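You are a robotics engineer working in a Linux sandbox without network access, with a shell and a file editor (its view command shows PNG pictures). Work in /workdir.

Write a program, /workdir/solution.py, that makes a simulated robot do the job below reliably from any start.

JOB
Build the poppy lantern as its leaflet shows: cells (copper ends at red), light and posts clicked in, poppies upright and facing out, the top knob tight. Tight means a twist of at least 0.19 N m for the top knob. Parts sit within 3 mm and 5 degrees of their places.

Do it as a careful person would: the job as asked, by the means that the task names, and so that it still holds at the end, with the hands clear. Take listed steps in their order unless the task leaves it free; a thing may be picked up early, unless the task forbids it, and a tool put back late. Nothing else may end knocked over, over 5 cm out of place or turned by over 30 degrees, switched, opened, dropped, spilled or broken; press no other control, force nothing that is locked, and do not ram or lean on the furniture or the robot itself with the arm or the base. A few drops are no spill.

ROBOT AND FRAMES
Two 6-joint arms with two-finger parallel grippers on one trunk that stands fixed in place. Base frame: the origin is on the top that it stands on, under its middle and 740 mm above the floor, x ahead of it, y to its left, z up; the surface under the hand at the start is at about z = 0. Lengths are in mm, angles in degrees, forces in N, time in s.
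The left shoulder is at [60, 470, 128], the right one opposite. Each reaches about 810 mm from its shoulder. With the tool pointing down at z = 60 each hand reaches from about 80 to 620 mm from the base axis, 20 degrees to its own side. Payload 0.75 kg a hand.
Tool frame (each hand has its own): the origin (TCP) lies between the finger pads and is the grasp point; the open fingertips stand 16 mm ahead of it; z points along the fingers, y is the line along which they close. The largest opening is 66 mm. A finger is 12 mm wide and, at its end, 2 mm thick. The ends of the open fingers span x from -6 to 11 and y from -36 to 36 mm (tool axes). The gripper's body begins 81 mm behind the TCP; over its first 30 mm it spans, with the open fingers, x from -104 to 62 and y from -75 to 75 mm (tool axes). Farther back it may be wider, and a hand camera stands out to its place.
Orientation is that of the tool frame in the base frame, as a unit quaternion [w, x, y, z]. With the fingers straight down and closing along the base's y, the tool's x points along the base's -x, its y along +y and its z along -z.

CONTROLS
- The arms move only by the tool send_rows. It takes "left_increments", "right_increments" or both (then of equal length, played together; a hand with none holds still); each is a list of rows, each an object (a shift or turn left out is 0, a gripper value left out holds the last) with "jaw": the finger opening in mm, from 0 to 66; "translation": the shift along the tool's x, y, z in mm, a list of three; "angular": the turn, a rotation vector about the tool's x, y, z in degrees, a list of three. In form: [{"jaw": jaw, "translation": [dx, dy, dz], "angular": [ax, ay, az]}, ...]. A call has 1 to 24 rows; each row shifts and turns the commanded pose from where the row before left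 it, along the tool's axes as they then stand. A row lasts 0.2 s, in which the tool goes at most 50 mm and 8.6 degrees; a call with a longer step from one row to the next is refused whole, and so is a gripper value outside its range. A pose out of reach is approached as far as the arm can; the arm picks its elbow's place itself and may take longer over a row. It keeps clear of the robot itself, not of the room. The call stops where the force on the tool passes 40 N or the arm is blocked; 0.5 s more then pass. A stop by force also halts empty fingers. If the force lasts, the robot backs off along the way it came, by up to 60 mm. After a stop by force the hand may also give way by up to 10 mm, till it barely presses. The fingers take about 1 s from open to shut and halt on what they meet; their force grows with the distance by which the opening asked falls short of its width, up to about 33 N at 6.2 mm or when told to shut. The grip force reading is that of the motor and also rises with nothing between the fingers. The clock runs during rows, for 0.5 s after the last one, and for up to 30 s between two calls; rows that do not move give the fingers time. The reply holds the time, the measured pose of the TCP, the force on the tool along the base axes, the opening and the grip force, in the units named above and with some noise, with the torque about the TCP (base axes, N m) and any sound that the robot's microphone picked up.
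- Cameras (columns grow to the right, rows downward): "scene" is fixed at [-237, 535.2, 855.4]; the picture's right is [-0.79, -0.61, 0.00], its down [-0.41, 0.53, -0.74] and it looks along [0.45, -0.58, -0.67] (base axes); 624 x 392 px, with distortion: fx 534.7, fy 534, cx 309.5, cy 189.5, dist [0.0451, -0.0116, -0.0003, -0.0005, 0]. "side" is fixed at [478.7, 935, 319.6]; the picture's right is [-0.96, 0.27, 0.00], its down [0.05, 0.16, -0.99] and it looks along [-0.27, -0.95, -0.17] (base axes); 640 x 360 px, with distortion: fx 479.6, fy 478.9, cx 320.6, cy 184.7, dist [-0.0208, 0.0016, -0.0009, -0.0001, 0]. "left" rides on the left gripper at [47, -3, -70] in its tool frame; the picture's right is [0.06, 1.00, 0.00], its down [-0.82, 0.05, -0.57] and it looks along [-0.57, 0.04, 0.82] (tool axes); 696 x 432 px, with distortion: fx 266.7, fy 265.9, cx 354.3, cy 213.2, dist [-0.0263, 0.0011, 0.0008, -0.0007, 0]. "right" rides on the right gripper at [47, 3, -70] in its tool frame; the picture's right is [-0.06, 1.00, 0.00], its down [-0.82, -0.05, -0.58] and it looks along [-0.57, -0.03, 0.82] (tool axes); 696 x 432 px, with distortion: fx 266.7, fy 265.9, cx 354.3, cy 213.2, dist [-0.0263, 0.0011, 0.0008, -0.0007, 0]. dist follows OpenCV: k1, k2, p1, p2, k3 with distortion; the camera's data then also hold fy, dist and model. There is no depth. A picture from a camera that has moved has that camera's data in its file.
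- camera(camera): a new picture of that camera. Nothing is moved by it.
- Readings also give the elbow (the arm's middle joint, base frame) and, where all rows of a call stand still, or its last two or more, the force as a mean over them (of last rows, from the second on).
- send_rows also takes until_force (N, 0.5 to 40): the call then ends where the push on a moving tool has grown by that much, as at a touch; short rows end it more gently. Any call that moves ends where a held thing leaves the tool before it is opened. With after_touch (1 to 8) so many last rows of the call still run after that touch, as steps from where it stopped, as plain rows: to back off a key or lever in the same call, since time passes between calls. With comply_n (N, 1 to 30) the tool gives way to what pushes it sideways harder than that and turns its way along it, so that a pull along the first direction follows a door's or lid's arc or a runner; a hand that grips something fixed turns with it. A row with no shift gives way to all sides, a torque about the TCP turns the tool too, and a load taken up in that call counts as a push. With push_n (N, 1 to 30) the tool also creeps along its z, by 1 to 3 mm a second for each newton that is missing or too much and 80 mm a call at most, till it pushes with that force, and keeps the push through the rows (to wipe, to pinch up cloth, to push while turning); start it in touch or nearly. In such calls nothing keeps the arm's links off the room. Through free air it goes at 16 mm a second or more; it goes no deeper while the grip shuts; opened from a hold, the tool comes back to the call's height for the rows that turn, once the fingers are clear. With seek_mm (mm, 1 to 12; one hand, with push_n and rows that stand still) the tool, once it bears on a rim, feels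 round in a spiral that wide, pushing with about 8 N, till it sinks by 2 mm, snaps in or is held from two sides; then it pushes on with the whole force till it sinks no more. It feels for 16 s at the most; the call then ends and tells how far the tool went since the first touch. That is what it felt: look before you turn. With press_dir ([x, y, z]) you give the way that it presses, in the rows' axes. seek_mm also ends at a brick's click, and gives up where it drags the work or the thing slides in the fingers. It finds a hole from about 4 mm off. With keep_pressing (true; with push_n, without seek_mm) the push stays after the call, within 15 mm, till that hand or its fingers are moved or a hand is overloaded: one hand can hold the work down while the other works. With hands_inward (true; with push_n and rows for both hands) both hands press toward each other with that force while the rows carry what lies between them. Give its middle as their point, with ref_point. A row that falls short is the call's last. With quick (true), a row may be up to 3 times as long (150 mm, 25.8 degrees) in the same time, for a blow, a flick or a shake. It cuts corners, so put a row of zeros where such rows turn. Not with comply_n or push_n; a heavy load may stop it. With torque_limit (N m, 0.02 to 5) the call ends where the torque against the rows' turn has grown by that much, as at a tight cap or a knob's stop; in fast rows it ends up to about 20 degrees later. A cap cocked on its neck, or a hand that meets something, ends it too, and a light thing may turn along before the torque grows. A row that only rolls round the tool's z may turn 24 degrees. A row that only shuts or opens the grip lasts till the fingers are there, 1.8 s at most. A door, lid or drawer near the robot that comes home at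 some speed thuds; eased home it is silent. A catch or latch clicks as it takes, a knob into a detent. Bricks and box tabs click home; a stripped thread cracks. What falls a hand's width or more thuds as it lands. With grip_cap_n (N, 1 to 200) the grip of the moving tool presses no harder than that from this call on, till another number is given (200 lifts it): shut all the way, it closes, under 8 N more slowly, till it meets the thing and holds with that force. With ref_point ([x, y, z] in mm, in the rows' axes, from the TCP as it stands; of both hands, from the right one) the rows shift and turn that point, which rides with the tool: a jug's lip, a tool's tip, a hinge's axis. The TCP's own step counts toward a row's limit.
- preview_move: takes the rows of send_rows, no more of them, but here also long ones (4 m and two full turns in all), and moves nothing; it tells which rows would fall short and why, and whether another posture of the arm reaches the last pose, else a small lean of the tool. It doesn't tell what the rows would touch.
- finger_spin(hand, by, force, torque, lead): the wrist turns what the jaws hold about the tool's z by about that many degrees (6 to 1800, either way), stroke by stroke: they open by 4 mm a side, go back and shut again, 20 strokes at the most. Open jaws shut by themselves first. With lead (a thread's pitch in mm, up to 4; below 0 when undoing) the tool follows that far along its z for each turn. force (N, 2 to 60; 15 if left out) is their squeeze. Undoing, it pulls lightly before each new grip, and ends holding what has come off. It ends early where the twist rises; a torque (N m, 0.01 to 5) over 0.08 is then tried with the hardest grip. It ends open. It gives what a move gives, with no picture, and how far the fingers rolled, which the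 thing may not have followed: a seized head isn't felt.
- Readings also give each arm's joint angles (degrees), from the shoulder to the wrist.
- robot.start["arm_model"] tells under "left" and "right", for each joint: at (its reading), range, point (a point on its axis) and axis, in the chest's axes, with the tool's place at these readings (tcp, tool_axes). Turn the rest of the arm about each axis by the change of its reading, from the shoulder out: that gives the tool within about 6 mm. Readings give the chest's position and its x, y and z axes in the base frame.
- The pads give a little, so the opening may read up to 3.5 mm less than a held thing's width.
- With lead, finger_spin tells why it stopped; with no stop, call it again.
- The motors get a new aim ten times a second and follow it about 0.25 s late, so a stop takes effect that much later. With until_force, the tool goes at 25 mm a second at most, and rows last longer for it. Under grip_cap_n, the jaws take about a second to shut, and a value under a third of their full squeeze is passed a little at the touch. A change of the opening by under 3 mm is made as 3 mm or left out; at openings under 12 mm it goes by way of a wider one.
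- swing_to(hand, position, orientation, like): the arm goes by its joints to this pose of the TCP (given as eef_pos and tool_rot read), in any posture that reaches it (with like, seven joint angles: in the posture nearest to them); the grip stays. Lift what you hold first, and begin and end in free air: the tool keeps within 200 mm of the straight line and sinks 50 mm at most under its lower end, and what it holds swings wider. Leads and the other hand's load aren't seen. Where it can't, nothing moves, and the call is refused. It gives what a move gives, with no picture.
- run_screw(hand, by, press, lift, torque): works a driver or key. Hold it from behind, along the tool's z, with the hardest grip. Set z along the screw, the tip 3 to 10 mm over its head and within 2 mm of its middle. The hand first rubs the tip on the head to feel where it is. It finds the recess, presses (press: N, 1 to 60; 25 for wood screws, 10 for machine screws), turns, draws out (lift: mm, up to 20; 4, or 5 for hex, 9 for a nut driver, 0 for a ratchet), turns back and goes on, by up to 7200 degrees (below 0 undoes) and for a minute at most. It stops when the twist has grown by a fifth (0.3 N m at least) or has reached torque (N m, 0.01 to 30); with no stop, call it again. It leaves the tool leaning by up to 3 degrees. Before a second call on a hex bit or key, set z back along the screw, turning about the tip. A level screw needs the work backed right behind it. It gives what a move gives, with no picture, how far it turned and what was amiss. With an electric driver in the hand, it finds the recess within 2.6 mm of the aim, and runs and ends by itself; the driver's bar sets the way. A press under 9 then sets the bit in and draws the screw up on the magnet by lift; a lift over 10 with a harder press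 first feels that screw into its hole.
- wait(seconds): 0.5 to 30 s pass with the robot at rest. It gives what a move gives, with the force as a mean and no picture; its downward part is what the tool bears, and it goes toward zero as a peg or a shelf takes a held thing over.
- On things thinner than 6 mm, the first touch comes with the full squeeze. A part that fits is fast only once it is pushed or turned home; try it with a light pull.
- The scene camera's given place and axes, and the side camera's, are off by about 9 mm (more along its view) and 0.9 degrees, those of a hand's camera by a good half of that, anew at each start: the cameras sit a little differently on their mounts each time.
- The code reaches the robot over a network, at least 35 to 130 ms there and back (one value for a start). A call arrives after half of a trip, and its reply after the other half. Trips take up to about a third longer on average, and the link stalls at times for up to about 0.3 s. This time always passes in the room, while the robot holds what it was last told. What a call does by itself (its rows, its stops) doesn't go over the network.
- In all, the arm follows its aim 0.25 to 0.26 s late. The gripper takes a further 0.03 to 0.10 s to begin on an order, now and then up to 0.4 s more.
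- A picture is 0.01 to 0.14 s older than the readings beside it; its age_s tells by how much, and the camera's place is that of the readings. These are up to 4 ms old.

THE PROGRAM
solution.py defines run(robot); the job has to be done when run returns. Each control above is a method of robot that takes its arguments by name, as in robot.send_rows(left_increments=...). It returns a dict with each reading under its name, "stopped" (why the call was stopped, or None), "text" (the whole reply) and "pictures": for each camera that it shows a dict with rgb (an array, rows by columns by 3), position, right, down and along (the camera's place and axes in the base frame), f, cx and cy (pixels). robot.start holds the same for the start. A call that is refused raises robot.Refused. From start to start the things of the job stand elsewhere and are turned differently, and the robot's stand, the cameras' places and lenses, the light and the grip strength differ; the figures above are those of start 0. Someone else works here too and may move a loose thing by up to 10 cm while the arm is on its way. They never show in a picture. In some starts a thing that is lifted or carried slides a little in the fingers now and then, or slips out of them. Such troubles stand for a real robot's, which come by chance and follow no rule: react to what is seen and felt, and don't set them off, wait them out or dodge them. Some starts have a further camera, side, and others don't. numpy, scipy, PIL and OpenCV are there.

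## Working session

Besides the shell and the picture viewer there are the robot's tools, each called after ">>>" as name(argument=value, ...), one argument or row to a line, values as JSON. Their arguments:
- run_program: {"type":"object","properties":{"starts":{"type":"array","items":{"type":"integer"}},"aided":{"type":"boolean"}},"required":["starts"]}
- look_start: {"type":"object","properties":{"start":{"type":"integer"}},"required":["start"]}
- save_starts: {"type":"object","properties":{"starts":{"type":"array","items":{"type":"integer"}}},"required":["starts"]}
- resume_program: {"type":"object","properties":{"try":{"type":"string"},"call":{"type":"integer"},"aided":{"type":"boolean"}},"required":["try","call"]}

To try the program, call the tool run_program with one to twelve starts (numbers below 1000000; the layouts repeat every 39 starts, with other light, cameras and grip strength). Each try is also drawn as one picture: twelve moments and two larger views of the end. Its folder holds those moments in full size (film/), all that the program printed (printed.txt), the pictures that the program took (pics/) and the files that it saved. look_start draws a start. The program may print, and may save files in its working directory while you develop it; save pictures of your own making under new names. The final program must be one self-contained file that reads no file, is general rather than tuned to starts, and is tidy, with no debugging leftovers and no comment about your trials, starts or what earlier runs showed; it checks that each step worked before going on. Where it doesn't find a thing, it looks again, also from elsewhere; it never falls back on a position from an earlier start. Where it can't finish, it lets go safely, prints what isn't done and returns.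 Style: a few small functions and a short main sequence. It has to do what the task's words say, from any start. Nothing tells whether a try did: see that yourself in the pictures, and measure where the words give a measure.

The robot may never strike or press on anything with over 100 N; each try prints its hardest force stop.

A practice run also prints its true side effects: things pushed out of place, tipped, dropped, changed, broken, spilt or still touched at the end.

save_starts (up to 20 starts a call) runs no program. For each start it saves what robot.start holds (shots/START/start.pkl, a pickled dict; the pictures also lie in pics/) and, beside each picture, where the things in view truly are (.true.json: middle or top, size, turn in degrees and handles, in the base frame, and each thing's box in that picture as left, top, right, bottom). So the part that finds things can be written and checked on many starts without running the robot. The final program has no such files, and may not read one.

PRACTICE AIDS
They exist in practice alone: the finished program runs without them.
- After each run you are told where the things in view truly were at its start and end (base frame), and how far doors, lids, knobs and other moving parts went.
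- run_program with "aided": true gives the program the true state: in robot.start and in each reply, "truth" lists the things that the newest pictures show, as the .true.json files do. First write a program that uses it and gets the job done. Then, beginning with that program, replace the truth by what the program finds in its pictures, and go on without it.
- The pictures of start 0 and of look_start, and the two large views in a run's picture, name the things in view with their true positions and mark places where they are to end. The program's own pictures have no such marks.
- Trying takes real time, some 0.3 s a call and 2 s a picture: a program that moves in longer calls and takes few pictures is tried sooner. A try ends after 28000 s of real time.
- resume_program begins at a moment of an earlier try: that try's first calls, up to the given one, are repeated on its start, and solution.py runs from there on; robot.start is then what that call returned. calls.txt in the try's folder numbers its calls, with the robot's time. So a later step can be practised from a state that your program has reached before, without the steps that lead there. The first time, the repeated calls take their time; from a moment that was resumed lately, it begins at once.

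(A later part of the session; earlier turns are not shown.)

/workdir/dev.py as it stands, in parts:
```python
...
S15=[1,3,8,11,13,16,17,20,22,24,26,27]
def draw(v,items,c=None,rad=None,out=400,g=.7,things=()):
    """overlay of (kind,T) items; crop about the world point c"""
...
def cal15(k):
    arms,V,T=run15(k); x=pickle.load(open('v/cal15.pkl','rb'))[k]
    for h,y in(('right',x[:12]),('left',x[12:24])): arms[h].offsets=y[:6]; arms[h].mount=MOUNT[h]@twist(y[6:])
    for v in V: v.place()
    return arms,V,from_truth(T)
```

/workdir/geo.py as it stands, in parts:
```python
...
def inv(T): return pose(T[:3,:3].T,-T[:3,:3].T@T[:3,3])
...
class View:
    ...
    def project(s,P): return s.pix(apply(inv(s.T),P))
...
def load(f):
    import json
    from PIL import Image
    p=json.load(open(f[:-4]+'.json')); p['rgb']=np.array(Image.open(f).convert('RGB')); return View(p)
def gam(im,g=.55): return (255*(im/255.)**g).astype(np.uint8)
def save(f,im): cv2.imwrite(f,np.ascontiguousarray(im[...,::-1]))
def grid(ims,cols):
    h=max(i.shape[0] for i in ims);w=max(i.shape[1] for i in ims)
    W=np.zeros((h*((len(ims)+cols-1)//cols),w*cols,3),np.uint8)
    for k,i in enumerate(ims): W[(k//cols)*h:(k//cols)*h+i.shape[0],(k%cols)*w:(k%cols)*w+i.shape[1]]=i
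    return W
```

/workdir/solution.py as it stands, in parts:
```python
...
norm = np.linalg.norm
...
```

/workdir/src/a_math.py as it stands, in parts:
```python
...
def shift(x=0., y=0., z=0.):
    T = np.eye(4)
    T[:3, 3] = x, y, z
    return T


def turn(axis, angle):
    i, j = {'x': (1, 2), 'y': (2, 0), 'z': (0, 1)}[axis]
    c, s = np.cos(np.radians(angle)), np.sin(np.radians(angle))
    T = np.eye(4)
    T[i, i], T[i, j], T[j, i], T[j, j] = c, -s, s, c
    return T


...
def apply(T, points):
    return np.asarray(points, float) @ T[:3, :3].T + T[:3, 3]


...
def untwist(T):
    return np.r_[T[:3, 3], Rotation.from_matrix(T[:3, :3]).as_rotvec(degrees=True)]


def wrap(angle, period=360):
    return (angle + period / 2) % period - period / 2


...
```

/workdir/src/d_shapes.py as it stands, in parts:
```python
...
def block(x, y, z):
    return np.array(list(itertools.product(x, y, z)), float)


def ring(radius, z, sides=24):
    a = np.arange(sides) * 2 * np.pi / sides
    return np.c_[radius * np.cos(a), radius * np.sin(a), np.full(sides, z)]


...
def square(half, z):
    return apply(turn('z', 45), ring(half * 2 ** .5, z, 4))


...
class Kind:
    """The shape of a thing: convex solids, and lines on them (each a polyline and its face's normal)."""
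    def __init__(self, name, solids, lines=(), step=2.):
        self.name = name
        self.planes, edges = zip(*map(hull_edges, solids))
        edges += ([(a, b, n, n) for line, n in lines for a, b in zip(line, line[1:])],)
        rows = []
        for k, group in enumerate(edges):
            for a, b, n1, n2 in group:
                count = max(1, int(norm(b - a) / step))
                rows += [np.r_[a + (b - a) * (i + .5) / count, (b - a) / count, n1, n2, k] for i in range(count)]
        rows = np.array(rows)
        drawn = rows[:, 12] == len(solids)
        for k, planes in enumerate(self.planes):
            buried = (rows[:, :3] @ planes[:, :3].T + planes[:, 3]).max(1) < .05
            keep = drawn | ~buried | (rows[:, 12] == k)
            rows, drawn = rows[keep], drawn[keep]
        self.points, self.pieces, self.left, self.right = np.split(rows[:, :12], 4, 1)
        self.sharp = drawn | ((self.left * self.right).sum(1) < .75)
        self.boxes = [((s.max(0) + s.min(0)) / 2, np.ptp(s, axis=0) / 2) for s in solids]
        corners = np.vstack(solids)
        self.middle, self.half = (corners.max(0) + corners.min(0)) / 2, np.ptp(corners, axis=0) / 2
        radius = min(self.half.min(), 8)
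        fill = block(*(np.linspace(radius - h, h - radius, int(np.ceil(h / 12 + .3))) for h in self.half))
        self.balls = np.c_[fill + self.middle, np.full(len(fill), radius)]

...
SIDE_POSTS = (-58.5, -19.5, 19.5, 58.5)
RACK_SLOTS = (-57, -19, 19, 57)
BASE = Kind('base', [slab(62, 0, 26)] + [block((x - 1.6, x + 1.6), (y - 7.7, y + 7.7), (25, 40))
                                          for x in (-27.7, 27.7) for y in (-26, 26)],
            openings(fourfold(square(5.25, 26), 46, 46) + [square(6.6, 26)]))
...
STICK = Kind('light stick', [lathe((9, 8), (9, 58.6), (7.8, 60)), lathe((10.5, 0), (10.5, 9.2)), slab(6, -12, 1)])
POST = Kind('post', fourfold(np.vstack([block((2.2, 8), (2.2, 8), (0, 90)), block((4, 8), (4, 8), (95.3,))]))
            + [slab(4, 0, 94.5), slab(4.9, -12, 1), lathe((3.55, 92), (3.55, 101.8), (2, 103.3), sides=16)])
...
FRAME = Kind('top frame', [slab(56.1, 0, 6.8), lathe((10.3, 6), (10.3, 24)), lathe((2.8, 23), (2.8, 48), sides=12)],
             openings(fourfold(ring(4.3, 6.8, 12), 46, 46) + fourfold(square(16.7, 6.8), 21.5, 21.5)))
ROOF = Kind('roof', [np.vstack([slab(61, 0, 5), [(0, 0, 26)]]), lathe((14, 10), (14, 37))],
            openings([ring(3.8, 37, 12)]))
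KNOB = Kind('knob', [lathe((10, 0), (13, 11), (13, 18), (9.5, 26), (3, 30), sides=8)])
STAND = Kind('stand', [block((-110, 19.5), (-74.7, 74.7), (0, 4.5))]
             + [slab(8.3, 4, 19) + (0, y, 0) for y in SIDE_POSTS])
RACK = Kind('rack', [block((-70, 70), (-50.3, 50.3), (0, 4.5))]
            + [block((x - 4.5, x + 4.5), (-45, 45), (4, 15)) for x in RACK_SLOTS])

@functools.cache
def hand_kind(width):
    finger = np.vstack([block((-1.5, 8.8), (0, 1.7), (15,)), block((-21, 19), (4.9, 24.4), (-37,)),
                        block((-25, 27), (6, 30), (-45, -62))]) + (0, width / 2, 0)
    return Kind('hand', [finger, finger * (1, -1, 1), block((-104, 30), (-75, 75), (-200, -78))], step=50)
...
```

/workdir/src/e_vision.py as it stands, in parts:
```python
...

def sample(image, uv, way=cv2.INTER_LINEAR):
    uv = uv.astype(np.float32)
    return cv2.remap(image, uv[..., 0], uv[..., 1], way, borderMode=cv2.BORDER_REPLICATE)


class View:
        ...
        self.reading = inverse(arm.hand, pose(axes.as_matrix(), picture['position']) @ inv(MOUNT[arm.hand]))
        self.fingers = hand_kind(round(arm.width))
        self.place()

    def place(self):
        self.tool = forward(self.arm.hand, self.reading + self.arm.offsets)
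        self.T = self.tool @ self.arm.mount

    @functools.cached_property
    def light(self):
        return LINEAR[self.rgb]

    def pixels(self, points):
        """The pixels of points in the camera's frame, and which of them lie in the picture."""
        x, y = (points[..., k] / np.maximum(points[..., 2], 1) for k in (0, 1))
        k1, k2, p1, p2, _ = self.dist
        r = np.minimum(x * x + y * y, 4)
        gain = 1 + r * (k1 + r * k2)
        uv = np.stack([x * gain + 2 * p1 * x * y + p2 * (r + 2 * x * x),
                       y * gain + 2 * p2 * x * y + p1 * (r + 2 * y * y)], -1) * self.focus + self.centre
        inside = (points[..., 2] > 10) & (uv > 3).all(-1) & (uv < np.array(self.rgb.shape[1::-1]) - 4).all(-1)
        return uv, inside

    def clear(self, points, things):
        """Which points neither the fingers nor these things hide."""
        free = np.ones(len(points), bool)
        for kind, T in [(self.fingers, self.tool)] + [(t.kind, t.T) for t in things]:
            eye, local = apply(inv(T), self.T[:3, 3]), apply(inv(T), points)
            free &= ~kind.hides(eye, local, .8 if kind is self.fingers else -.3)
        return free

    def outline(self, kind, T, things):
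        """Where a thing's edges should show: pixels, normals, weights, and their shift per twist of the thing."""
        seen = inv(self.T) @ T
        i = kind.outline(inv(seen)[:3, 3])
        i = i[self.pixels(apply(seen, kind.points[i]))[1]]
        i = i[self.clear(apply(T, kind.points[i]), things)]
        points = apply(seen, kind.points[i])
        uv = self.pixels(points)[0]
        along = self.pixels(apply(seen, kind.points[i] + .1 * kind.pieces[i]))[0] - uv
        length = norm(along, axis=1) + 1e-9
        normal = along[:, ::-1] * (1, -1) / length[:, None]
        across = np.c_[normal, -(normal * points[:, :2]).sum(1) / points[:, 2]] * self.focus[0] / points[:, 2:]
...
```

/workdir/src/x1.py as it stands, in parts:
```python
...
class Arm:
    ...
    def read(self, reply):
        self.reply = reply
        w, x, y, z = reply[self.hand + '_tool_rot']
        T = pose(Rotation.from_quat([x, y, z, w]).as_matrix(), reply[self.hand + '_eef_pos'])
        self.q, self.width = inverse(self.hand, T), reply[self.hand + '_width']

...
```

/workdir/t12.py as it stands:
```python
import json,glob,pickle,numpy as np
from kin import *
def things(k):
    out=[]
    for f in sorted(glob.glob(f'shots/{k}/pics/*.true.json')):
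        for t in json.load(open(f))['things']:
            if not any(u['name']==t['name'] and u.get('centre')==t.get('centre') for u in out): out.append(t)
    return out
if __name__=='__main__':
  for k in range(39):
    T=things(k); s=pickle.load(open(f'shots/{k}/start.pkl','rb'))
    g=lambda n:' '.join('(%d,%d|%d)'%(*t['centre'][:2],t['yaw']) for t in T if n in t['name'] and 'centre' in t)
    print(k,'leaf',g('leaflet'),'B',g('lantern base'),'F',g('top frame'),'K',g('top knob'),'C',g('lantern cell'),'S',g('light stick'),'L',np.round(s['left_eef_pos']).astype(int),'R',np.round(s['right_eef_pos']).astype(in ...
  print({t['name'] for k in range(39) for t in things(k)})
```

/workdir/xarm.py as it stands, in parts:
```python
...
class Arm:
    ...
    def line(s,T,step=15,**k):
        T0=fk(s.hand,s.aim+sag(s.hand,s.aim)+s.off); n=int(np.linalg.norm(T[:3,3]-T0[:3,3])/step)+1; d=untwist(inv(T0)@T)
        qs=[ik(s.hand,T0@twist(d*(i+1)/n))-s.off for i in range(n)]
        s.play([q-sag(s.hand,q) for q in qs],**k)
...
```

View /workdir/v/a.png

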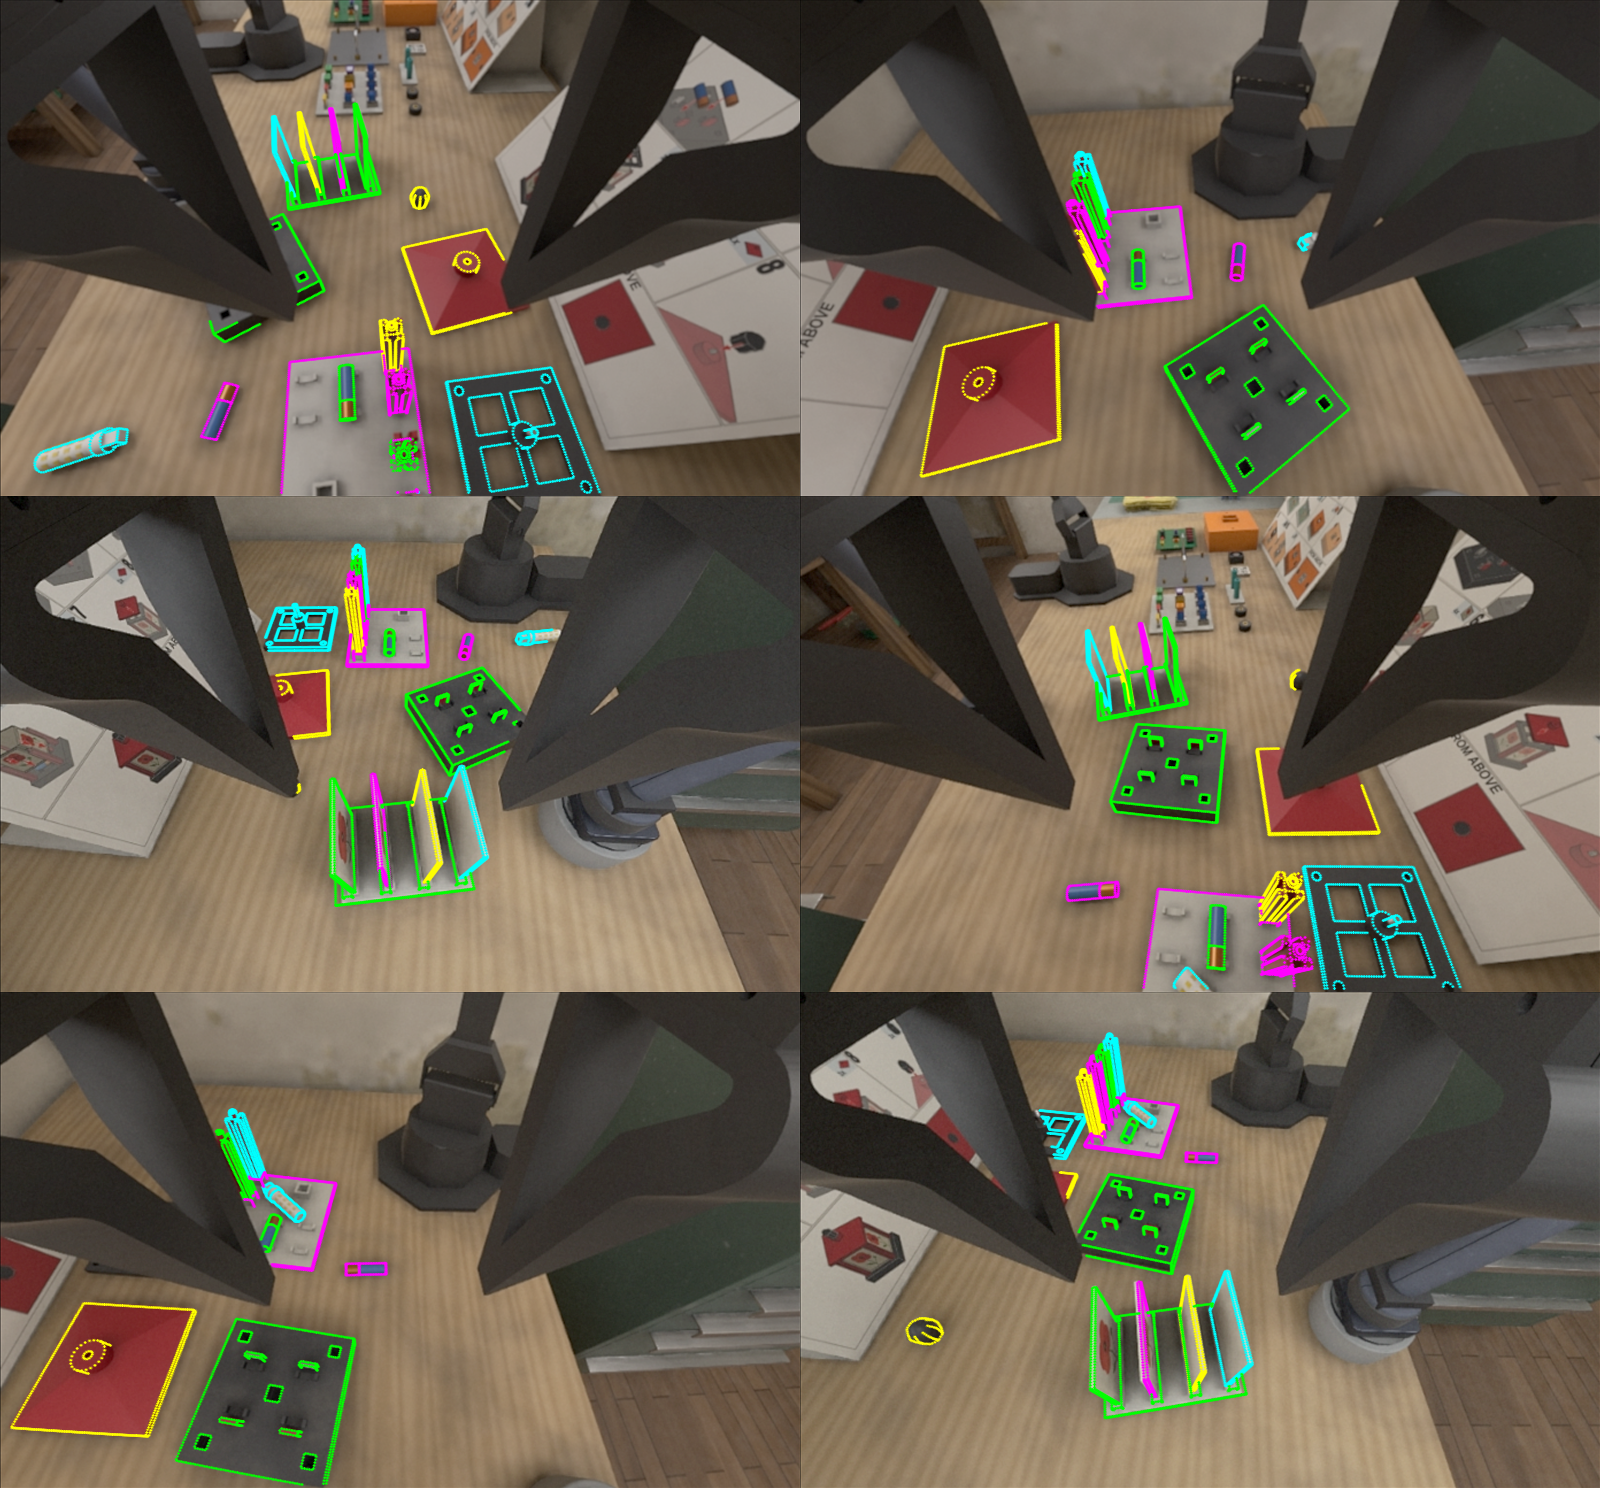

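```bash
cd /workdir && cat > t21.py <<'E'
from dev import *
TH15=pickle.load(open('v/th15.pkl','rb')); rng=np.random.default_rng(0)
def rb(x,y,z,n=150): return rng.uniform([x[0],y[0],z[0]],[x[1],y[1],z[1]],(n,3))
PR={'base':[('dark',rb((-58,58),(-58,58),(26,26))),('red',np.vstack([rb((27,28),(y-5,y+5),(33,38),20) for y in(-26,26)]))],'cell':[('blue',rb((-21,5),(-3,3),(-2,2),60)),('copper',rb((12,21),(-3,3),(-2,2),60))],
'light stick':[('stick',rb((-4,4),(-4,4),(12,55),60)),('white',rb((-4,4),(-4,4),(-8,6),30))],'post':[('red',rb((-5,5),(-5,5),(8,90),40))],'pane':[('cream',rb((0,0),(-38,38),(75,88),40))],'roof':[('red',rb((-55,55),(-55,55),(5,5)))],'knob':[('dark',rb((-6,6),(-6,6),(12,22),40))],'stand':[('grey',rb((-105,-20),(-70,70),(4,4)))]}
S={}
for k in S15:
    arms,V,TH=cal15(k)
    for t,(n,T) in zip(TH,TH15[k]): t.T=T
    W={}
    for v in V:
        P=rb((60,450),(-450,200),(0,0),2000); uv,ok=v.pixels(apply(inv(v.T),P)); ok&=v.clear(P,TH); v.w=np.log(sample(cv2.blur(v.rgb,(3,3)),uv[ok][:,None])[:,0]+4.)
        W.setdefault(v.arm.hand,[]).append(np.median(v.w,0))
    print(k,*[(h,np.exp(np.median(w,0)).round(),np.std(w,0)) for h,w in W.items()])
    for v in V:
        w=np.median(W[v.arm.hand],0); S.setdefault('wood',[]).append(v.w[::10]-w)
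        for t in TH:
            for c,P in PR.get(t.kind.name,[]):
                P=apply(t.T,P); uv,ok=v.pixels(apply(inv(v.T),P)); ok&=v.clear(P,[u for u in TH if u is not t])
                if ok.sum(): S.setdefault(c,[]).append(np.log(sample(cv2.blur(v.rgb,(3,3)),uv[ok][:,None])[:,0]+4.)-w)
COL=dict(wood=(200,160,100),dark=(0,0,0),red=(255,0,0),blue=(0,0,255),copper=(255,130,0),stick=(200,200,0),white=(0,200,200),cream=(0,180,0),grey=(150,150,150))
ims=[np.full((750,750,3),255,np.uint8) for i in range(2)]
for c,L in S.items():
    L=np.vstack(L); a=L[:,0]-L[:,1]; b=L[:,2]-L[:,1]; l=L[:,1]; print(c,len(L),*[np.percentile(z,[2,16,50,84,98]) for z in(a,b,l)])
    for i in rng.choice(len(L),2500):
        cv2.circle(ims[0],(int(300+a[i]*300),int(450-b[i]*300)),1,COL[c],-1); cv2.circle(ims[1],(int(300+b[i]*300),int(250-l[i]*200)),1,COL[c],-1)
for im in ims: cv2.line(im,(300,0),(300,750),(0,0,0))
cv2.line(ims[0],(0,450),(750,450),(0,0,0));cv2.line(ims[1],(0,250),(750,250),(0,0,0))
save('v/a.png',grid(ims,2))
E
python t21.py
```

```text
1 ('right', array([114.,  97.,  73.]), array([0.09, 0.1 , 0.11])) ('left', array([118.,  89.,  61.]), array([0.1 , 0.1 , 0.11]))
3 ('right', array([139., 111.,  80.]), array([0.07, 0.08, 0.09])) ('left', array([125., 101.,  72.]), array([0.1 , 0.1 , 0.12]))
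8 ('right', array([104.,  82.,  60.]), array([0.09, 0.09, 0.1 ])) ('left', array([107.,  87.,  63.]), array([0.1 , 0.1 , 0.11]))
11 ('right', array([119.,  96.,  71.]), array([0.06, 0.07, 0.08])) ('left', array([120.,  98.,  71.]), array([0.05, 0.06, 0.06]))
13 ('right', array([137., 110.,  81.]), array([0.06, 0.06, 0.08])) ('left', array([126., 100.,  71.]), array([0.05, 0.05, 0.06]))
16 ('right', array([107.,  87.,  64.]), array([0.07, 0.08, 0.09])) ('left', array([115.,  96.,  72.]), array([0.05, 0.06, 0.06]))
17 ('right', array([130., 103.,  75.]), array([0.08, 0.09, 0.1 ])) ('left', array([119.,  94.,  69.]), array([0.05, 0.05, 0.06]))
20 ('right', array([125.,  95.,  65.]), array([0.08, 0.08, 0.09])) ('left', array([124.,  95.,  64.]), array([0.09, 0.1 , 0.11]))
22 ('right', array([120.,  95.,  66.]), array([0.06, 0.07, 0.08])) ('left', array([115.,  93.,  66.]), array([0.08, 0.08, 0.09]))
24 ('right', array([124., 103.,  77.]), array([0.06, 0.06, 0.07])) ('left', array([102.,  85.,  63.]), array([0.06, 0.07, 0.08]))
26 ('right', array([122.,  98.,  70.]), array([0.05, 0.05, 0.07])) ('left', array([113.,  89.,  64.]), array([0.08, 0.08, 0.09]))
27 ('right', array([126.,  99.,  71.]), array([0.06, 0.06, 0.07])) ('left', array([115.,  95.,  71.]), array([0.09, 0.1 , 0.1 ]))
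wood 22397 [-0.16 -0.02 -0.    0.01  0.04] [-0.06 -0.02  0.01  0.04  0.26] [-1.07 -0.23  0.    0.17  0.35]
dark 45996 [-0.23 -0.21 -0.19 -0.16  0.27] [0.2  0.28 0.31 0.33 0.37] [-1.78 -0.98 -0.71 -0.49 -0.24]
red 61491 [0.46 0.82 1.08 1.28 1.68] [0.14 0.3  0.37 0.43 0.53] [-2.44 -1.68 -1.15 -0.81 -0.49]
cream 24793 [-0.18 -0.16 -0.13 -0.08  0.46] [0.04 0.13 0.17 0.2  0.24] [-0.56  0.13  0.33  0.58  0.76]
blue 23171 [-0.76 -0.71 -0.62 -0.47  0.02] [0.32 0.69 0.78 0.82 0.85] [-0.71 -0.45 -0.28 -0.1   0.1 ]
copper 23596 [-0.43  0.1   0.32  0.43  0.57] [-0.87 -0.61 -0.36  0.28  0.75] [-0.97 -0.68 -0.43  0.04  0.38]
stick 10035 [-0.2  -0.18 -0.15 -0.11  0.01] [-0.27  0.01  0.15  0.24  0.28] [-0.2   0.22  0.5   0.66  0.78]
grey 25597 [-0.2  -0.18 -0.17 -0.16 -0.1 ] [0.19 0.22 0.24 0.26 0.3 ] [-0.43  0.09  0.3   0.43  0.53]
white 5183 [-0.2  -0.19 -0.18 -0.15 -0.05] [0.06 0.22 0.25 0.28 0.29] [-0.43  0.06  0.42  0.62  0.75]
```

View /workdir/v/a.png

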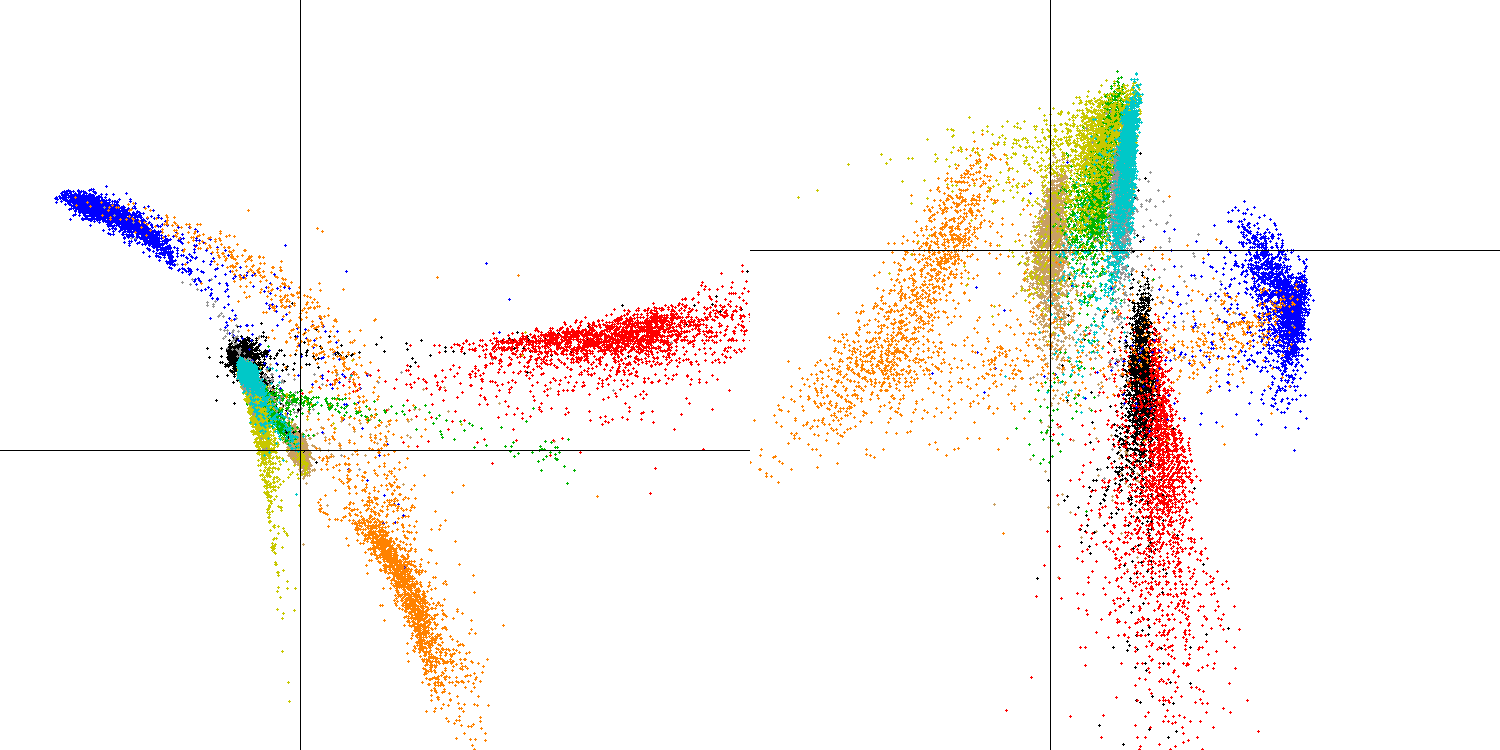

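```bash
cd /workdir && cat > t22.py <<'E'
from dev import *
import geo
A=[]
for k in range(39):
    T=true_things(k); P=[t for t in T if t['name']=='poppy pane']
    print(k,[(int(t['yaw']),t['tilt']) for t in P],[t['tilt'] for t in T if t['name'] in('top frame','lantern roof','top knob','grooved post')],[(t['tilt'],int(t['centre'][2])) for t in T if t['name'] in('lantern cell','light stick')])
    v=geo.load(f'shots/{k}/pics/000_scene.png'); c=np.mean([t['centre'] for t in P],0); p=v.project(c[None])[0]
    A.append(gam(cv2.warpAffine(v.rgb,np.array([[1.6,0,100-1.6*p[0]],[0,1.6,100-1.6*p[1]]]),(200,200),flags=cv2.INTER_CUBIC),.7))
save('v/a.png',grid(A,8))
E
python t22.py
```

```text
0 [(-124, 3), (-124, 3), (-124, 3), (-124, 3)] [0, 0, 0, 0, 0, 0, 0] [(0, 7), (9, 13), (92, 10)]
1 [(-87, 3), (-87, 3), (-87, 3), (-87, 3)] [0, 0, 0, 0, 0, 0, 0] [(0, 7), (8, 17), (92, 10)]
2 [(-82, 3), (-82, 3), (-82, 3), (-82, 3)] [0, 0, 0, 0, 0, 0, 0] [(0, 7), (8, 17), (92, 10)]
3 [(-105, 3), (-105, 3), (-105, 3), (-105, 3)] [0, 0, 0, 0, 0, 0, 0] [(0, 7), (8, 17), (92, 10)]
4 [(-93, 3), (-93, 3), (-93, 3), (-93, 3)] [0, 0, 0, 0, 0, 0, 0] [(0, 7), (9, 13), (92, 10)]
5 [(-76, 3), (-76, 3), (-76, 3), (-76, 3)] [0, 0, 0, 0, 0, 0, 0] [(0, 7), (15, 10), (92, 10)]
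6 [(-90, 3), (-90, 3), (-90, 3), (-90, 3)] [0, 0, 0, 0, 0, 0, 0] [(8, 17), (8, 17), (85, 13)]
7 [(-62, 3), (-62, 3), (-62, 3), (-62, 3)] [0, 0, 0, 0, 0, 0, 0] [(0, 7), (8, 17), (92, 10)]
8 [(-80, 3), (-80, 3), (-80, 3), (-80, 3)] [0, 0, 0, 0, 0, 0, 0] [(0, 7), (8, 17), (92, 10)]
9 [(-62, 3), (-62, 3), (-62, 3), (-62, 3)] [0, 0, 0, 0, 0, 0, 0] [(0, 7), (8, 17), (92, 10)]
10 [(-114, 3), (-114, 3), (-114, 3), (-114, 3)] [0, 0, 0, 0, 0, 0, 0] [(8, 17), (8, 17), (92, 10)]
11 [(-85, 3), (-85, 3), (-85, 3), (-85, 3)] [0, 0, 0, 0, 0, 0, 0] [(9, 11), (14, 17), (92, 10)]
12 [(-89, 3), (-89, 3), (-89, 3), (-89, 3)] [0, 0, 0, 0, 0, 0, 0] [(0, 7), (0, 7), (92, 10)]
13 [(-107, 3), (-107, 3), (-107, 3), (-107, 3)] [0, 0, 0, 0, 0, 0, 0] [(13, 10), (8, 17), (92, 10)]
14 [(-101, 3), (-101, 3), (-101, 3), (-101, 3)] [0, 0, 0, 0, 0, 0, 0] [(0, 7), (8, 17), (92, 10)]
15 [(-120, 3), (-120, 3), (-120, 3), (-120, 3)] [0, 0, 0, 0, 0, 0, 0] [(0, 7), (0, 13), (92, 10)]
16 [(-70, 3), (-70, 3), (-70, 3), (-70, 3)] [0, 0, 0, 0, 0, 0, 0] [(0, 7), (10, 11), (92, 10)]
17 [(-101, 3), (-101, 3), (-101, 3), (-101, 3)] [0, 0, 0, 0, 0, 0, 0] [(80, 7), (8, 16), (92, 10)]
18 [(-111, 3), (-111, 3), (-111, 3), (-111, 3)] [0, 0, 0, 0, 0, 0, 0] [(0, 7), (8, 17), (92, 10)]
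19 [(-86, 3), (-86, 3), (-86, 3), (-86, 3)] [0, 0, 0, 0, 0, 0, 0] [(0, 7), (8, 16), (93, 11)]
20 [(-65, 3), (-65, 3), (-65, 3), (-65, 3)] [0, 0, 0, 0, 0, 0, 0] [(0, 7), (8, 17), (92, 10)]
21 [(-96, 3), (-96, 3), (-96, 3), (-96, 3)] [0, 0, 0, 0, 0, 0, 0] [(18, 13), (8, 17), (92, 10)]
22 [(-79, 3), (-79, 3), (-79, 3), (-79, 3)] [0, 0, 0, 0, 0, 0, 0] [(0, 7), (8, 17), (92, 16)]
23 [(-88, 3), (-88, 3), (-88, 3), (-88, 3)] [0, 0, 0, 0, 0, 0, 0] [(0, 7), (8, 17), (92, 10)]
24 [(-84, 3), (-84, 3), (-84, 3), (-84, 3)] [0, 0, 0, 0, 0, 0, 0] [(0, 7), (8, 17), (92, 10)]
25 [(-123, 3), (-123, 3), (-123, 3), (-123, 3)] [0, 0, 0, 0, 0, 0, 0] [(0, 7), (8, 17), (99, 14)]
26 [(-111, 3), (-111, 3), (-111, 3), (-111, 3)] [0, 0, 0, 0, 0, 0, 0] [(0, 7), (0, 7), (80, 14)]
27 [(-79, 3), (-79, 3), (-79, 3), (-79, 3)] [0, 0, 0, 0, 0, 0, 0] [(0, 7), (54, 11), (92, 10)]
28 [(-80, 3), (-80, 3), (-80, 3), (-80, 3)] [0, 0, 0, 0, 0, 0, 0] [(0, 7), (8, 17), (92, 10)]
29 [(-92, 3), (-92, 3), (-92, 3), (-92, 3)] [0, 0, 0, 0, 0, 0, 0] [(0, 7), (11, 12), (92, 10)]
30 [(-62, 3), (-62, 3), (-62, 3), (-62, 3)] [0, 0, 0, 0, 0, 0, 0] [(0, 7), (18, 13), (93, 16)]
31 [(-74, 3), (-74, 3), (-74, 3), (-74, 3)] [0, 0, 0, 0, 0, 0, 0] [(0, 7), (122, 7), (99, 14)]
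32 [(-87, 3), (-87, 3), (-87, 3), (-87, 3)] [0, 0, 0, 0, 0, 0, 0] [(114, 7), (8, 17), (93, 16)]
33 [(-103, 3), (-103, 3), (-103, 3), (-103, 3)] [0, 0, 0, 0, 0, 0, 0] [(0, 7), (8, 17), (92, 10)]
34 [(-114, 3), (-114, 3), (-114, 3), (-114, 3)] [0, 0, 0, 0, 0, 0, 0] [(0, 7), (8, 17), (80, 15)]
35 [(-56, 3), (-56, 3), (-56, 3), (-56, 3)] [0, 0, 0, 0, 0, 0, 0] [(9, 13), (8, 17), (92, 10)]
36 [(-90, 3), (-90, 3), (-90, 3), (-90, 3)] [0, 0, 0, 0, 0, 0, 0] [(0, 7), (8, 17), (92, 10)]
37 [(-69, 3), (-69, 3), (-69, 3), (-69, 3)] [0, 0, 0, 0, 0, 0, 0] [(0, 7), (44, 7), (92, 10)]
38 [(-76, 3), (-76, 3), (-76, 3), (-76, 3)] [0, 0, 0, 0, 0, 0, 0] [(0, 7), (45, 7), (92, 10)]
```

View /workdir/v/a.png

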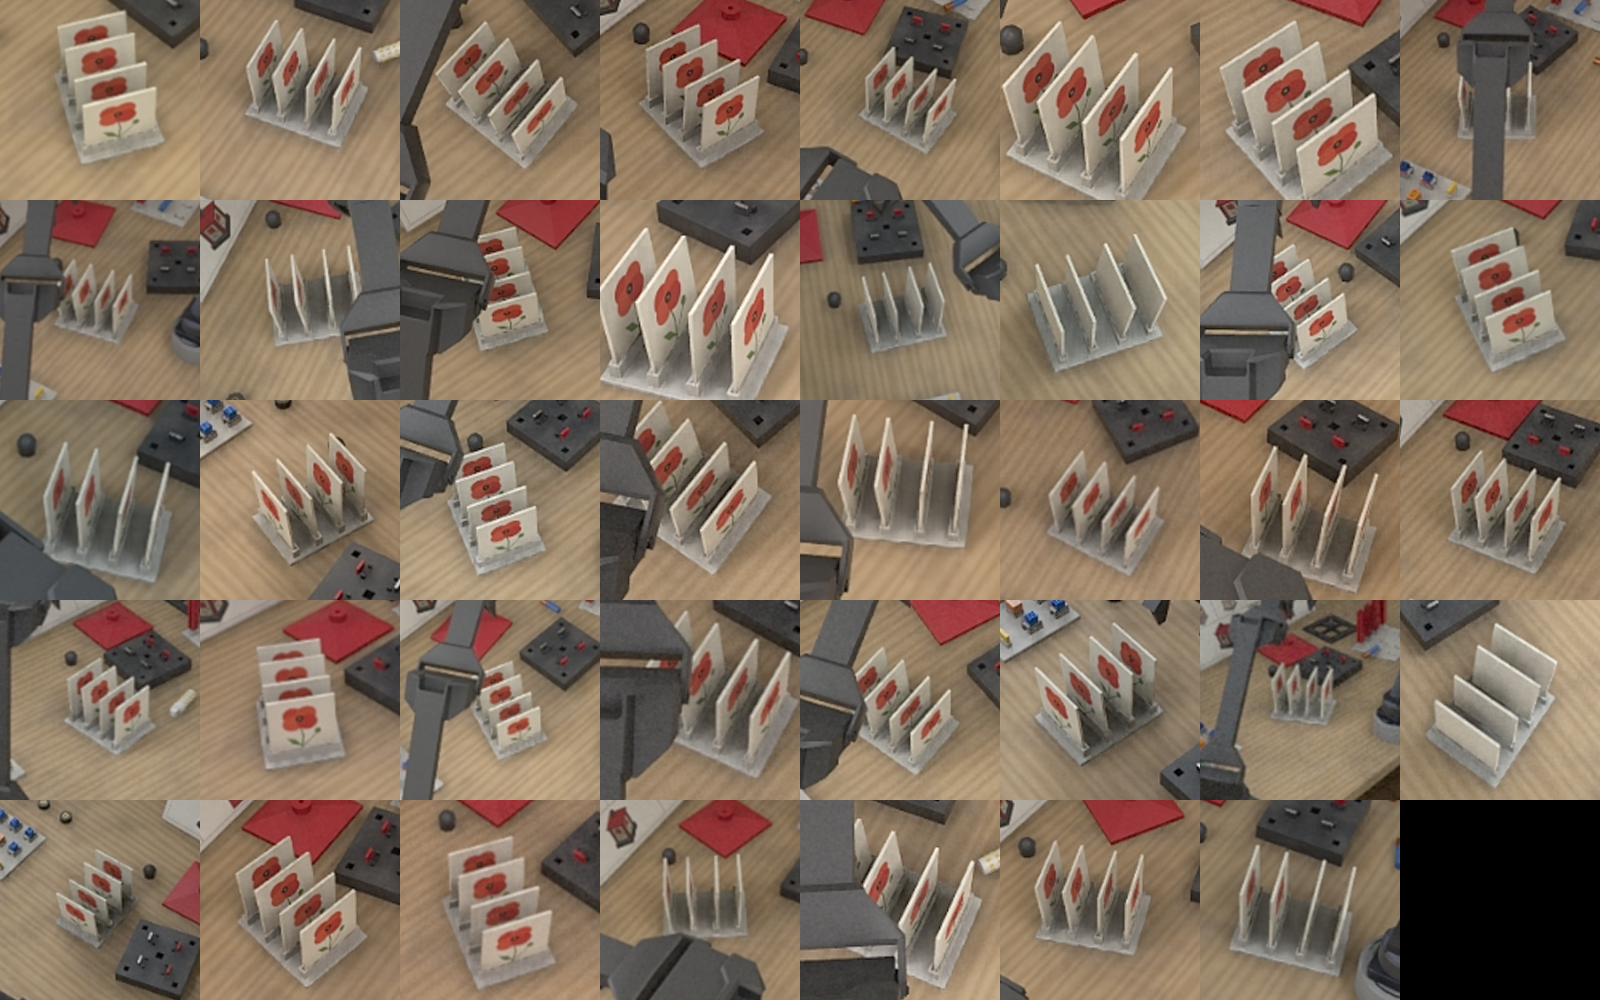

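```bash
cd /workdir && cat > t23.py <<'E'
from dev import *
A=[]
for k in (1,8,13):
    arms,V,TH=cal15(k)
    for lean,x0 in ((25,500),):
        for v in [v for v in V if v.tag=='survey'][0:8:2]:
            A.append(draw(v,[],out=400,g=.8))
    print(k,[t for t in true_things(k) if 'leaflet' in t['name']])
save('v/a.png',grid(A,4))
import geo
A=[]
for k in (1,8,13,20,5,16):
    v=geo.load(f'shots/{k}/pics/000_scene.png'); A.append(gam(v.rgb,.8))
save('v/a.png',grid(A,2))
E
python t23.py
```

```text
1 []
8 []
13 []
```

View /workdir/v/a.png

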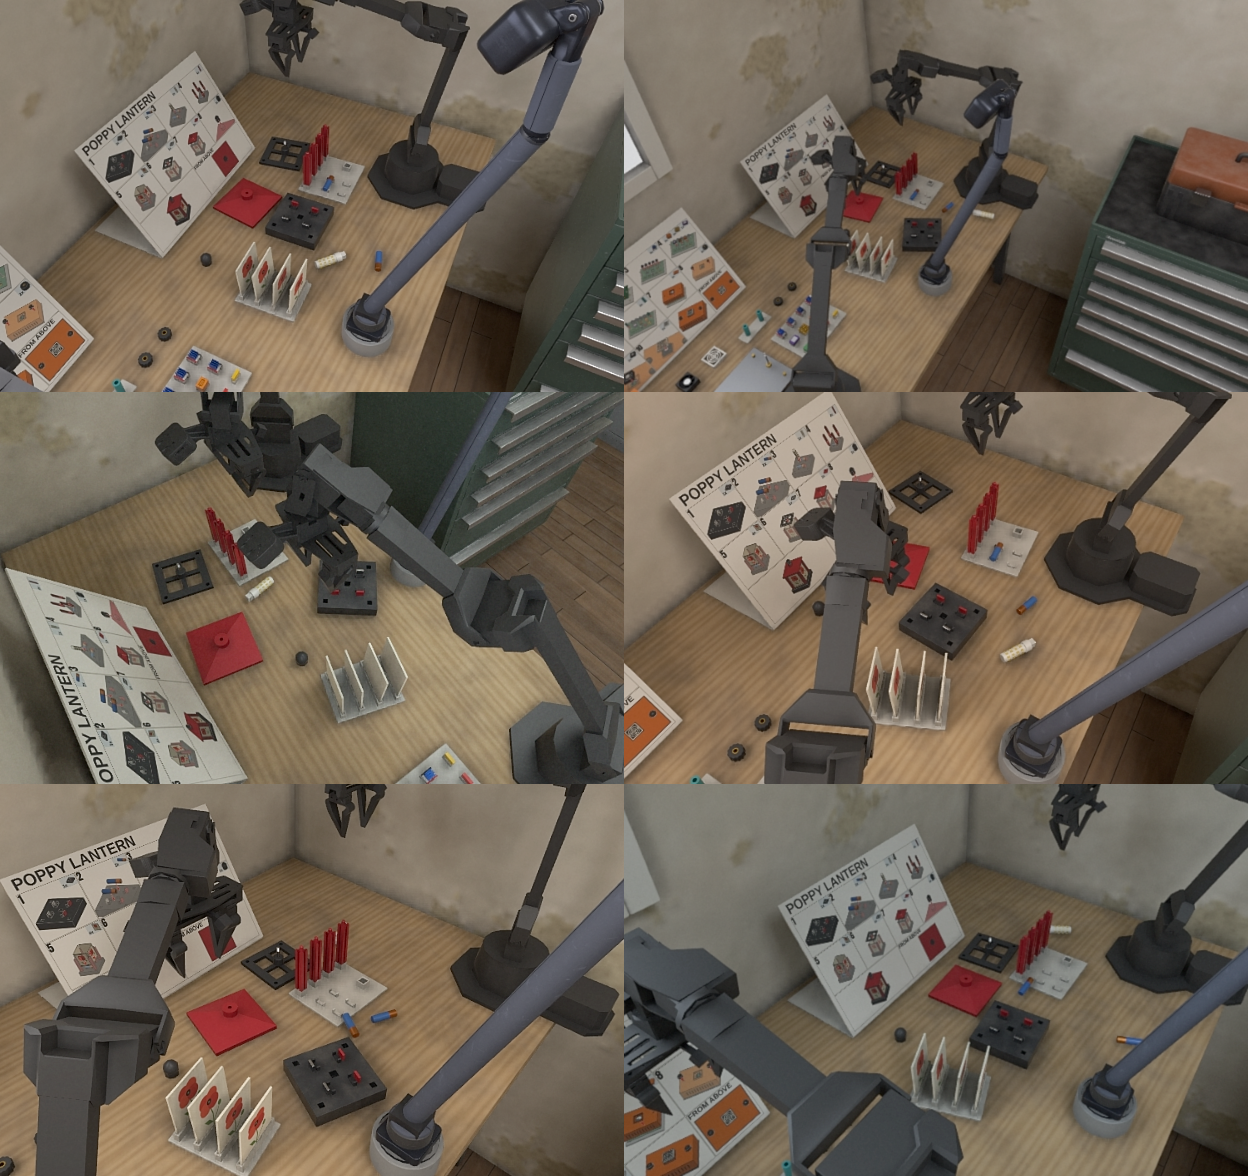

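```bash
cd /workdir && python - <<'E'
s=open('src/e_vision.py').read()
s=s.replace('''    def pixels(self, points):''','''    @functools.cached_property
    def tones(self):
        return np.log(cv2.GaussianBlur(self.rgb.astype(np.float32), (0, 0), .7) + 4)

    @functools.cached_property
    def colours(self):
        """How much each pixel has of each of COLOURS, judged against the table's; last, where no finger is."""
        r, g, b = np.moveaxis(self.tones - self.arm.wood, 2, 0)
        r, b = r - g, b - g
        grey = ramp(r, -.04, -.1) * ramp(r, -.4, -.3) * ramp(b, .04, .12)
        free = np.ones(g.shape, np.float32)
        for finger in self.fingers.solids[:2]:
            corners = self.pixels(apply(inv(self.arm.mount), finger))[0]
            cv2.fillConvexPoly(free, cv2.convexHull(corners.round().astype(np.int32)), 0)
        colours = dict(red=ramp(r, .25, .5) * ramp(b, -.1, .05), blue=ramp(r, -.3, -.45),
                       copper=ramp(r, .06, .2) * ramp(b, -.05, -.2),
                       yellow=ramp(b + 1.5 * r, -.06, -.2) * ramp(r, .02, -.04),
                       wood=ramp(np.hypot(r, b), .14, .07) * ramp(g, -1.1, -.8),
                       dark=grey * ramp(g, -.1, -.35), pale=grey * ramp(g, -.3, 0))
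        return np.dstack([colours[name] for name in COLOURS] + [free]) * cv2.erode(free, np.ones((7, 7)))[..., None]

    def colours_at(self, points):
        """The colours at a grid of points; all zero where they are not in the picture."""
        uv, inside = self.pixels(apply(inv(self.T), points))
        return sample(self.colours, uv) * inside[..., None]

    def pixels(self, points):''')
s=s.replace('''

def sample(''','''COLOURS = 'red', 'blue', 'copper', 'yellow', 'wood', 'dark', 'pale'


def ramp(x, zero, one):
    return np.clip((x - zero) / (one - zero), 0, 1)


def sample(''')
open('src/e_vision.py','w').write(s)
s=open('src/d_shapes.py').read()
s=s.replace("self.name = name\n","self.name, self.solids = name, solids\n")
s=s.replace('''

@functools.cache
def hand_kind''','''LEAFLET = Kind('leaflet', [apply(turn('y', 25), block((0, 3), (-207, 207), (0, 294)))], step=6)


@functools.cache
def hand_kind''')
open('src/d_shapes.py','w').write(s)
E
cat > src/f_find.py <<'E'
# ---------------------------------------------------------------- finding things

def span(low, high, count):
    return np.linspace(low, high, count)


def fence(half_x, half_y, z, count=5):
    points = block(span(-half_x, half_x, count), span(-half_y, half_y, count), (z,))
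    return points[(np.abs(points[:, :2]) == (half_x, half_y)).any(1)]


class Look:
    """How a thing at rest shows: (colour, weight, points) about its place on the table.

    period is the turn after which it looks the same; rests are the poses it may have about that place;
    spread is how far it may be from one of them.
    """

    def __init__(self, kind, probes, period, spread, rests=(np.eye(4),)):
        self.kind, self.probes, self.period, self.spread, self.rests = kind, probes, period, spread, rests


FLAT = 3, 3, .5, .3, .3, 4
LOOKS = {look.kind: look for look in [
    Look(BASE, [('dark', .8, block(span(-54, 54, 6), span(-54, 54, 6), (26,))), ('dark', -.8, fence(73, 73, 26)),
                ('red', .4, block((27.7,), (-29, -23, 23, 29), (36,)))], 360, FLAT),
    Look(FRAME, [('dark', 1, np.vstack([fence(47, 47, 6), ring(26, 6, 4)])), ('dark', -.6, square(23, 6)),
                 ('dark', -.6, fence(66, 66, 6))], 90, FLAT),
    Look(ROOF, [('red', 1, block(span(-54, 54, 5), span(-54, 54, 5), (6,))), ('red', -1, fence(69, 69, 6))], 90, FLAT),
    Look(KNOB, [('dark', .6, ring(7, 16, 8)), ('dark', .4, ring(2, 26, 4)), ('dark', -1, ring(22, 16, 12))], 1,
         (3, 3, .5, .3, .3, 10), [turn('z', a) for a in (0, 15, 30)]),
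    Look(CELL, [('blue', .6, block(span(-20, 4, 5), (-3, 3), (10,))), ('copper', .5, block((13, 20), (-3, 3), (10,))),
                ('blue', -.6, block((-16, 0), (-14, 14), (10,)))], 360, (3, 3, 3, .01, 6, 4),
         [shift(z=7), shift(z=14)]),
    Look(STICK, [('yellow', 1.5, block(span(-9, 28, 6), (-4, 4), (16,))),
                 ('pale', .5, block(span(-33, 33, 8), (0,), (10,))),
                 ('yellow', -1, np.vstack([block((-30, -22, 42), (0,), (16,)), block((0, 20), (-16, 16), (16,))]))],
         360, (3, 3, 3, 4, 5, 12), [shift(z=z) @ turn('y', 91) @ turn('z', a) @ shift(z=-24)
                                    for z in (10, 15) for a in (0, 30, 60)]),
    Look(POST, [('red', 1, block((-3, 3), (-3, 3), (36, 60, 95))), ('red', -1, ring(17, 95, 8))], 1,
         (3, 3, .5, .7, .7, 10), [shift(z=19) @ turn('z', a) for a in (0, 30, 60)]),
    Look(STAND, [('pale', 1, block(span(-102, -22, 4), span(-66, 66, 5), (6,))),
                 ('pale', -1, fence(74, 84, 6) - (45, 0, 0)), ('red', .5, block((0,), SIDE_POSTS, (60,)))], 360, FLAT),
    Look(RACK, [('pale', .5, fence(64, 45, 6)), ('pale', .5, block(RACK_SLOTS, (-34, 0, 34), (95,))),
                ('pale', -.7, fence(85, 62, 6)), ('pale', -.4, block((-76, -38, 0, 38, 76), (-34, 34), (95,)))],
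         180, FLAT)]}


class Chart:
    """The colours that some pictures agree on, over a part of the table."""
    CELL, RIM = 3, 45

    def __init__(self, views, low, high):
        self.views, self.layers = views, {}
        axes = [np.arange(a - self.CELL * self.RIM, b + self.CELL * self.RIM, self.CELL) for a, b in zip(low, high)]
        self.grid = np.dstack(np.meshgrid(*axes, 0., indexing='ij'))
        self.places = self.grid[self.RIM:-self.RIM, self.RIM:-self.RIM]

    def layer(self, colour, z):
        if z not in self.layers:
            points, total = self.grid + (0, 0, z), 0
            for view in self.views:
                near = 9e4 / ((points - view.T[:3, 3]) ** 2).sum(2, keepdims=True)
                total = total + view.colours_at(points) * np.minimum(near, 2).astype(np.float32)
            self.layers[z] = np.moveaxis(total[..., :-1] / (total[..., -1:] + .02), 2, 0).copy()
        return self.layers[z][COLOURS.index(colour)]

    def places_like(self, look, count):
        """The best matching places for a look, as (score, pose on the table)."""
        rows, columns = self.places.shape[:2]
        best, yaws = np.full((rows, columns), -9, np.float32), np.zeros((rows, columns))
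        for yaw in range(0, look.period, 6):
            score = np.zeros_like(best)
            for colour, weight, points in look.probes:
                cells = (apply(turn('z', yaw), points)[:, :2] / self.CELL).round().astype(int) + self.RIM
                score += weight / len(points) * sum(self.layer(colour, z)[i:i + rows, j:j + columns]
                                                    for (i, j), z in zip(cells, points[:, 2]))
            yaws[score > best] = yaw
            best = np.maximum(best, score)
        peaks = np.argwhere(best == ndimage.maximum_filter(best, 9))
        peaks = sorted(map(tuple, peaks), key=lambda at: -best[at])[:count]
        return [(best[at], shift(*self.places[at]) @ turn('z', yaws[at])) for at in peaks]


def table_tone(views):
    """The colour of the table in these pictures: the commonest one on it."""
    points = block(span(80, 440, 40), span(-450, 200, 60), (0,))
    tones = []
    for view in views:
        uv, inside = view.pixels(apply(inv(view.T), points))
        tones.append(sample(view.tones, uv[None])[0, inside & view.clear(points, ())])
    tones = np.vstack(tones)
    hue = tones[:, ::2] - tones[:, 1:2]
    warm = hue[:, 0] - hue[:, 1] > .2
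    return np.median(tones[warm & (norm(hue - np.median(hue[warm], 0), axis=1) < .08)], 0)


E
cat > t24.py <<'E'
from dev import *
TH15=pickle.load(open('v/th15.pkl','rb'))
for k in map(int,sys.argv[1:]) if sys.argv[1:] else S15:
    arms,V,TH=cal15(k); t0=time.time()
    for t,(n,T) in zip(TH,TH15[k]): t.T=T
    sv=[v for v in V if v.tag=='survey']
    for a in arms.values(): a.wood=table_tone([v for v in sv if v.arm is a])
    C=Chart(sv,(-30,-560),(560,260)); s=''
    for kind,look in LOOKS.items():
        tr=[t for t in TH if t.kind is kind]; P=C.places_like(look,len(tr)+1); s+=' |'+kind.name[:5]
        for sc,T in P:
            e=min((untwist(inv(t.T)@T@r) for t in tr for r in look.rests[:1]),key=lambda e:norm(e[:3]))
            a=wrap(e[3] if kind is STICK else e[5],look.period)
            s+=' %.2f'%sc+('(%d,%d)'%(norm(e[:3]),a) if norm(e[:3])<20 else 'x')
    print(k,s,round(time.time()-t0))
    if len(sys.argv)==2:
        L=lambda z:np.dstack([C.layer('red',z)+C.layer('copper',z)+C.layer('yellow',z)*2+C.layer('pale',z)*.8+C.layer('wood',z)*.4,C.layer('copper',z)*.5+C.layer('yellow',z)*2+C.layer('pale',z)*.8+C.layer('wood',z)*.3+C.layer('dark',z)*.3,C.layer('blue',z)+C.layer('pale',z)*.8+C.layer('dark',z)*.4])[::-1,::-1]
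        save('v/a.png',grid([cv2.resize((np.clip(L(z),0,1)*255).astype(np.uint8),None,fx=2,fy=2) for z in (6,26,60,95)],2))
E
python t24.py 22
```

```text
Traceback (most recent call last):
  File "/workdir/t24.py", line 10, in <module>
    tr=[t for t in TH if t.kind is kind]; P=C.places_like(look,len(tr)+1); s+=' |'+kind.name[:5]
                                            ~~~~~~~~~~~~~^^^^^^^^^^^^^^^^
  File "<string>", line 675, in places_like
ValueError: operands could not be broadcast together with shapes (197,274) (0,274) 
```

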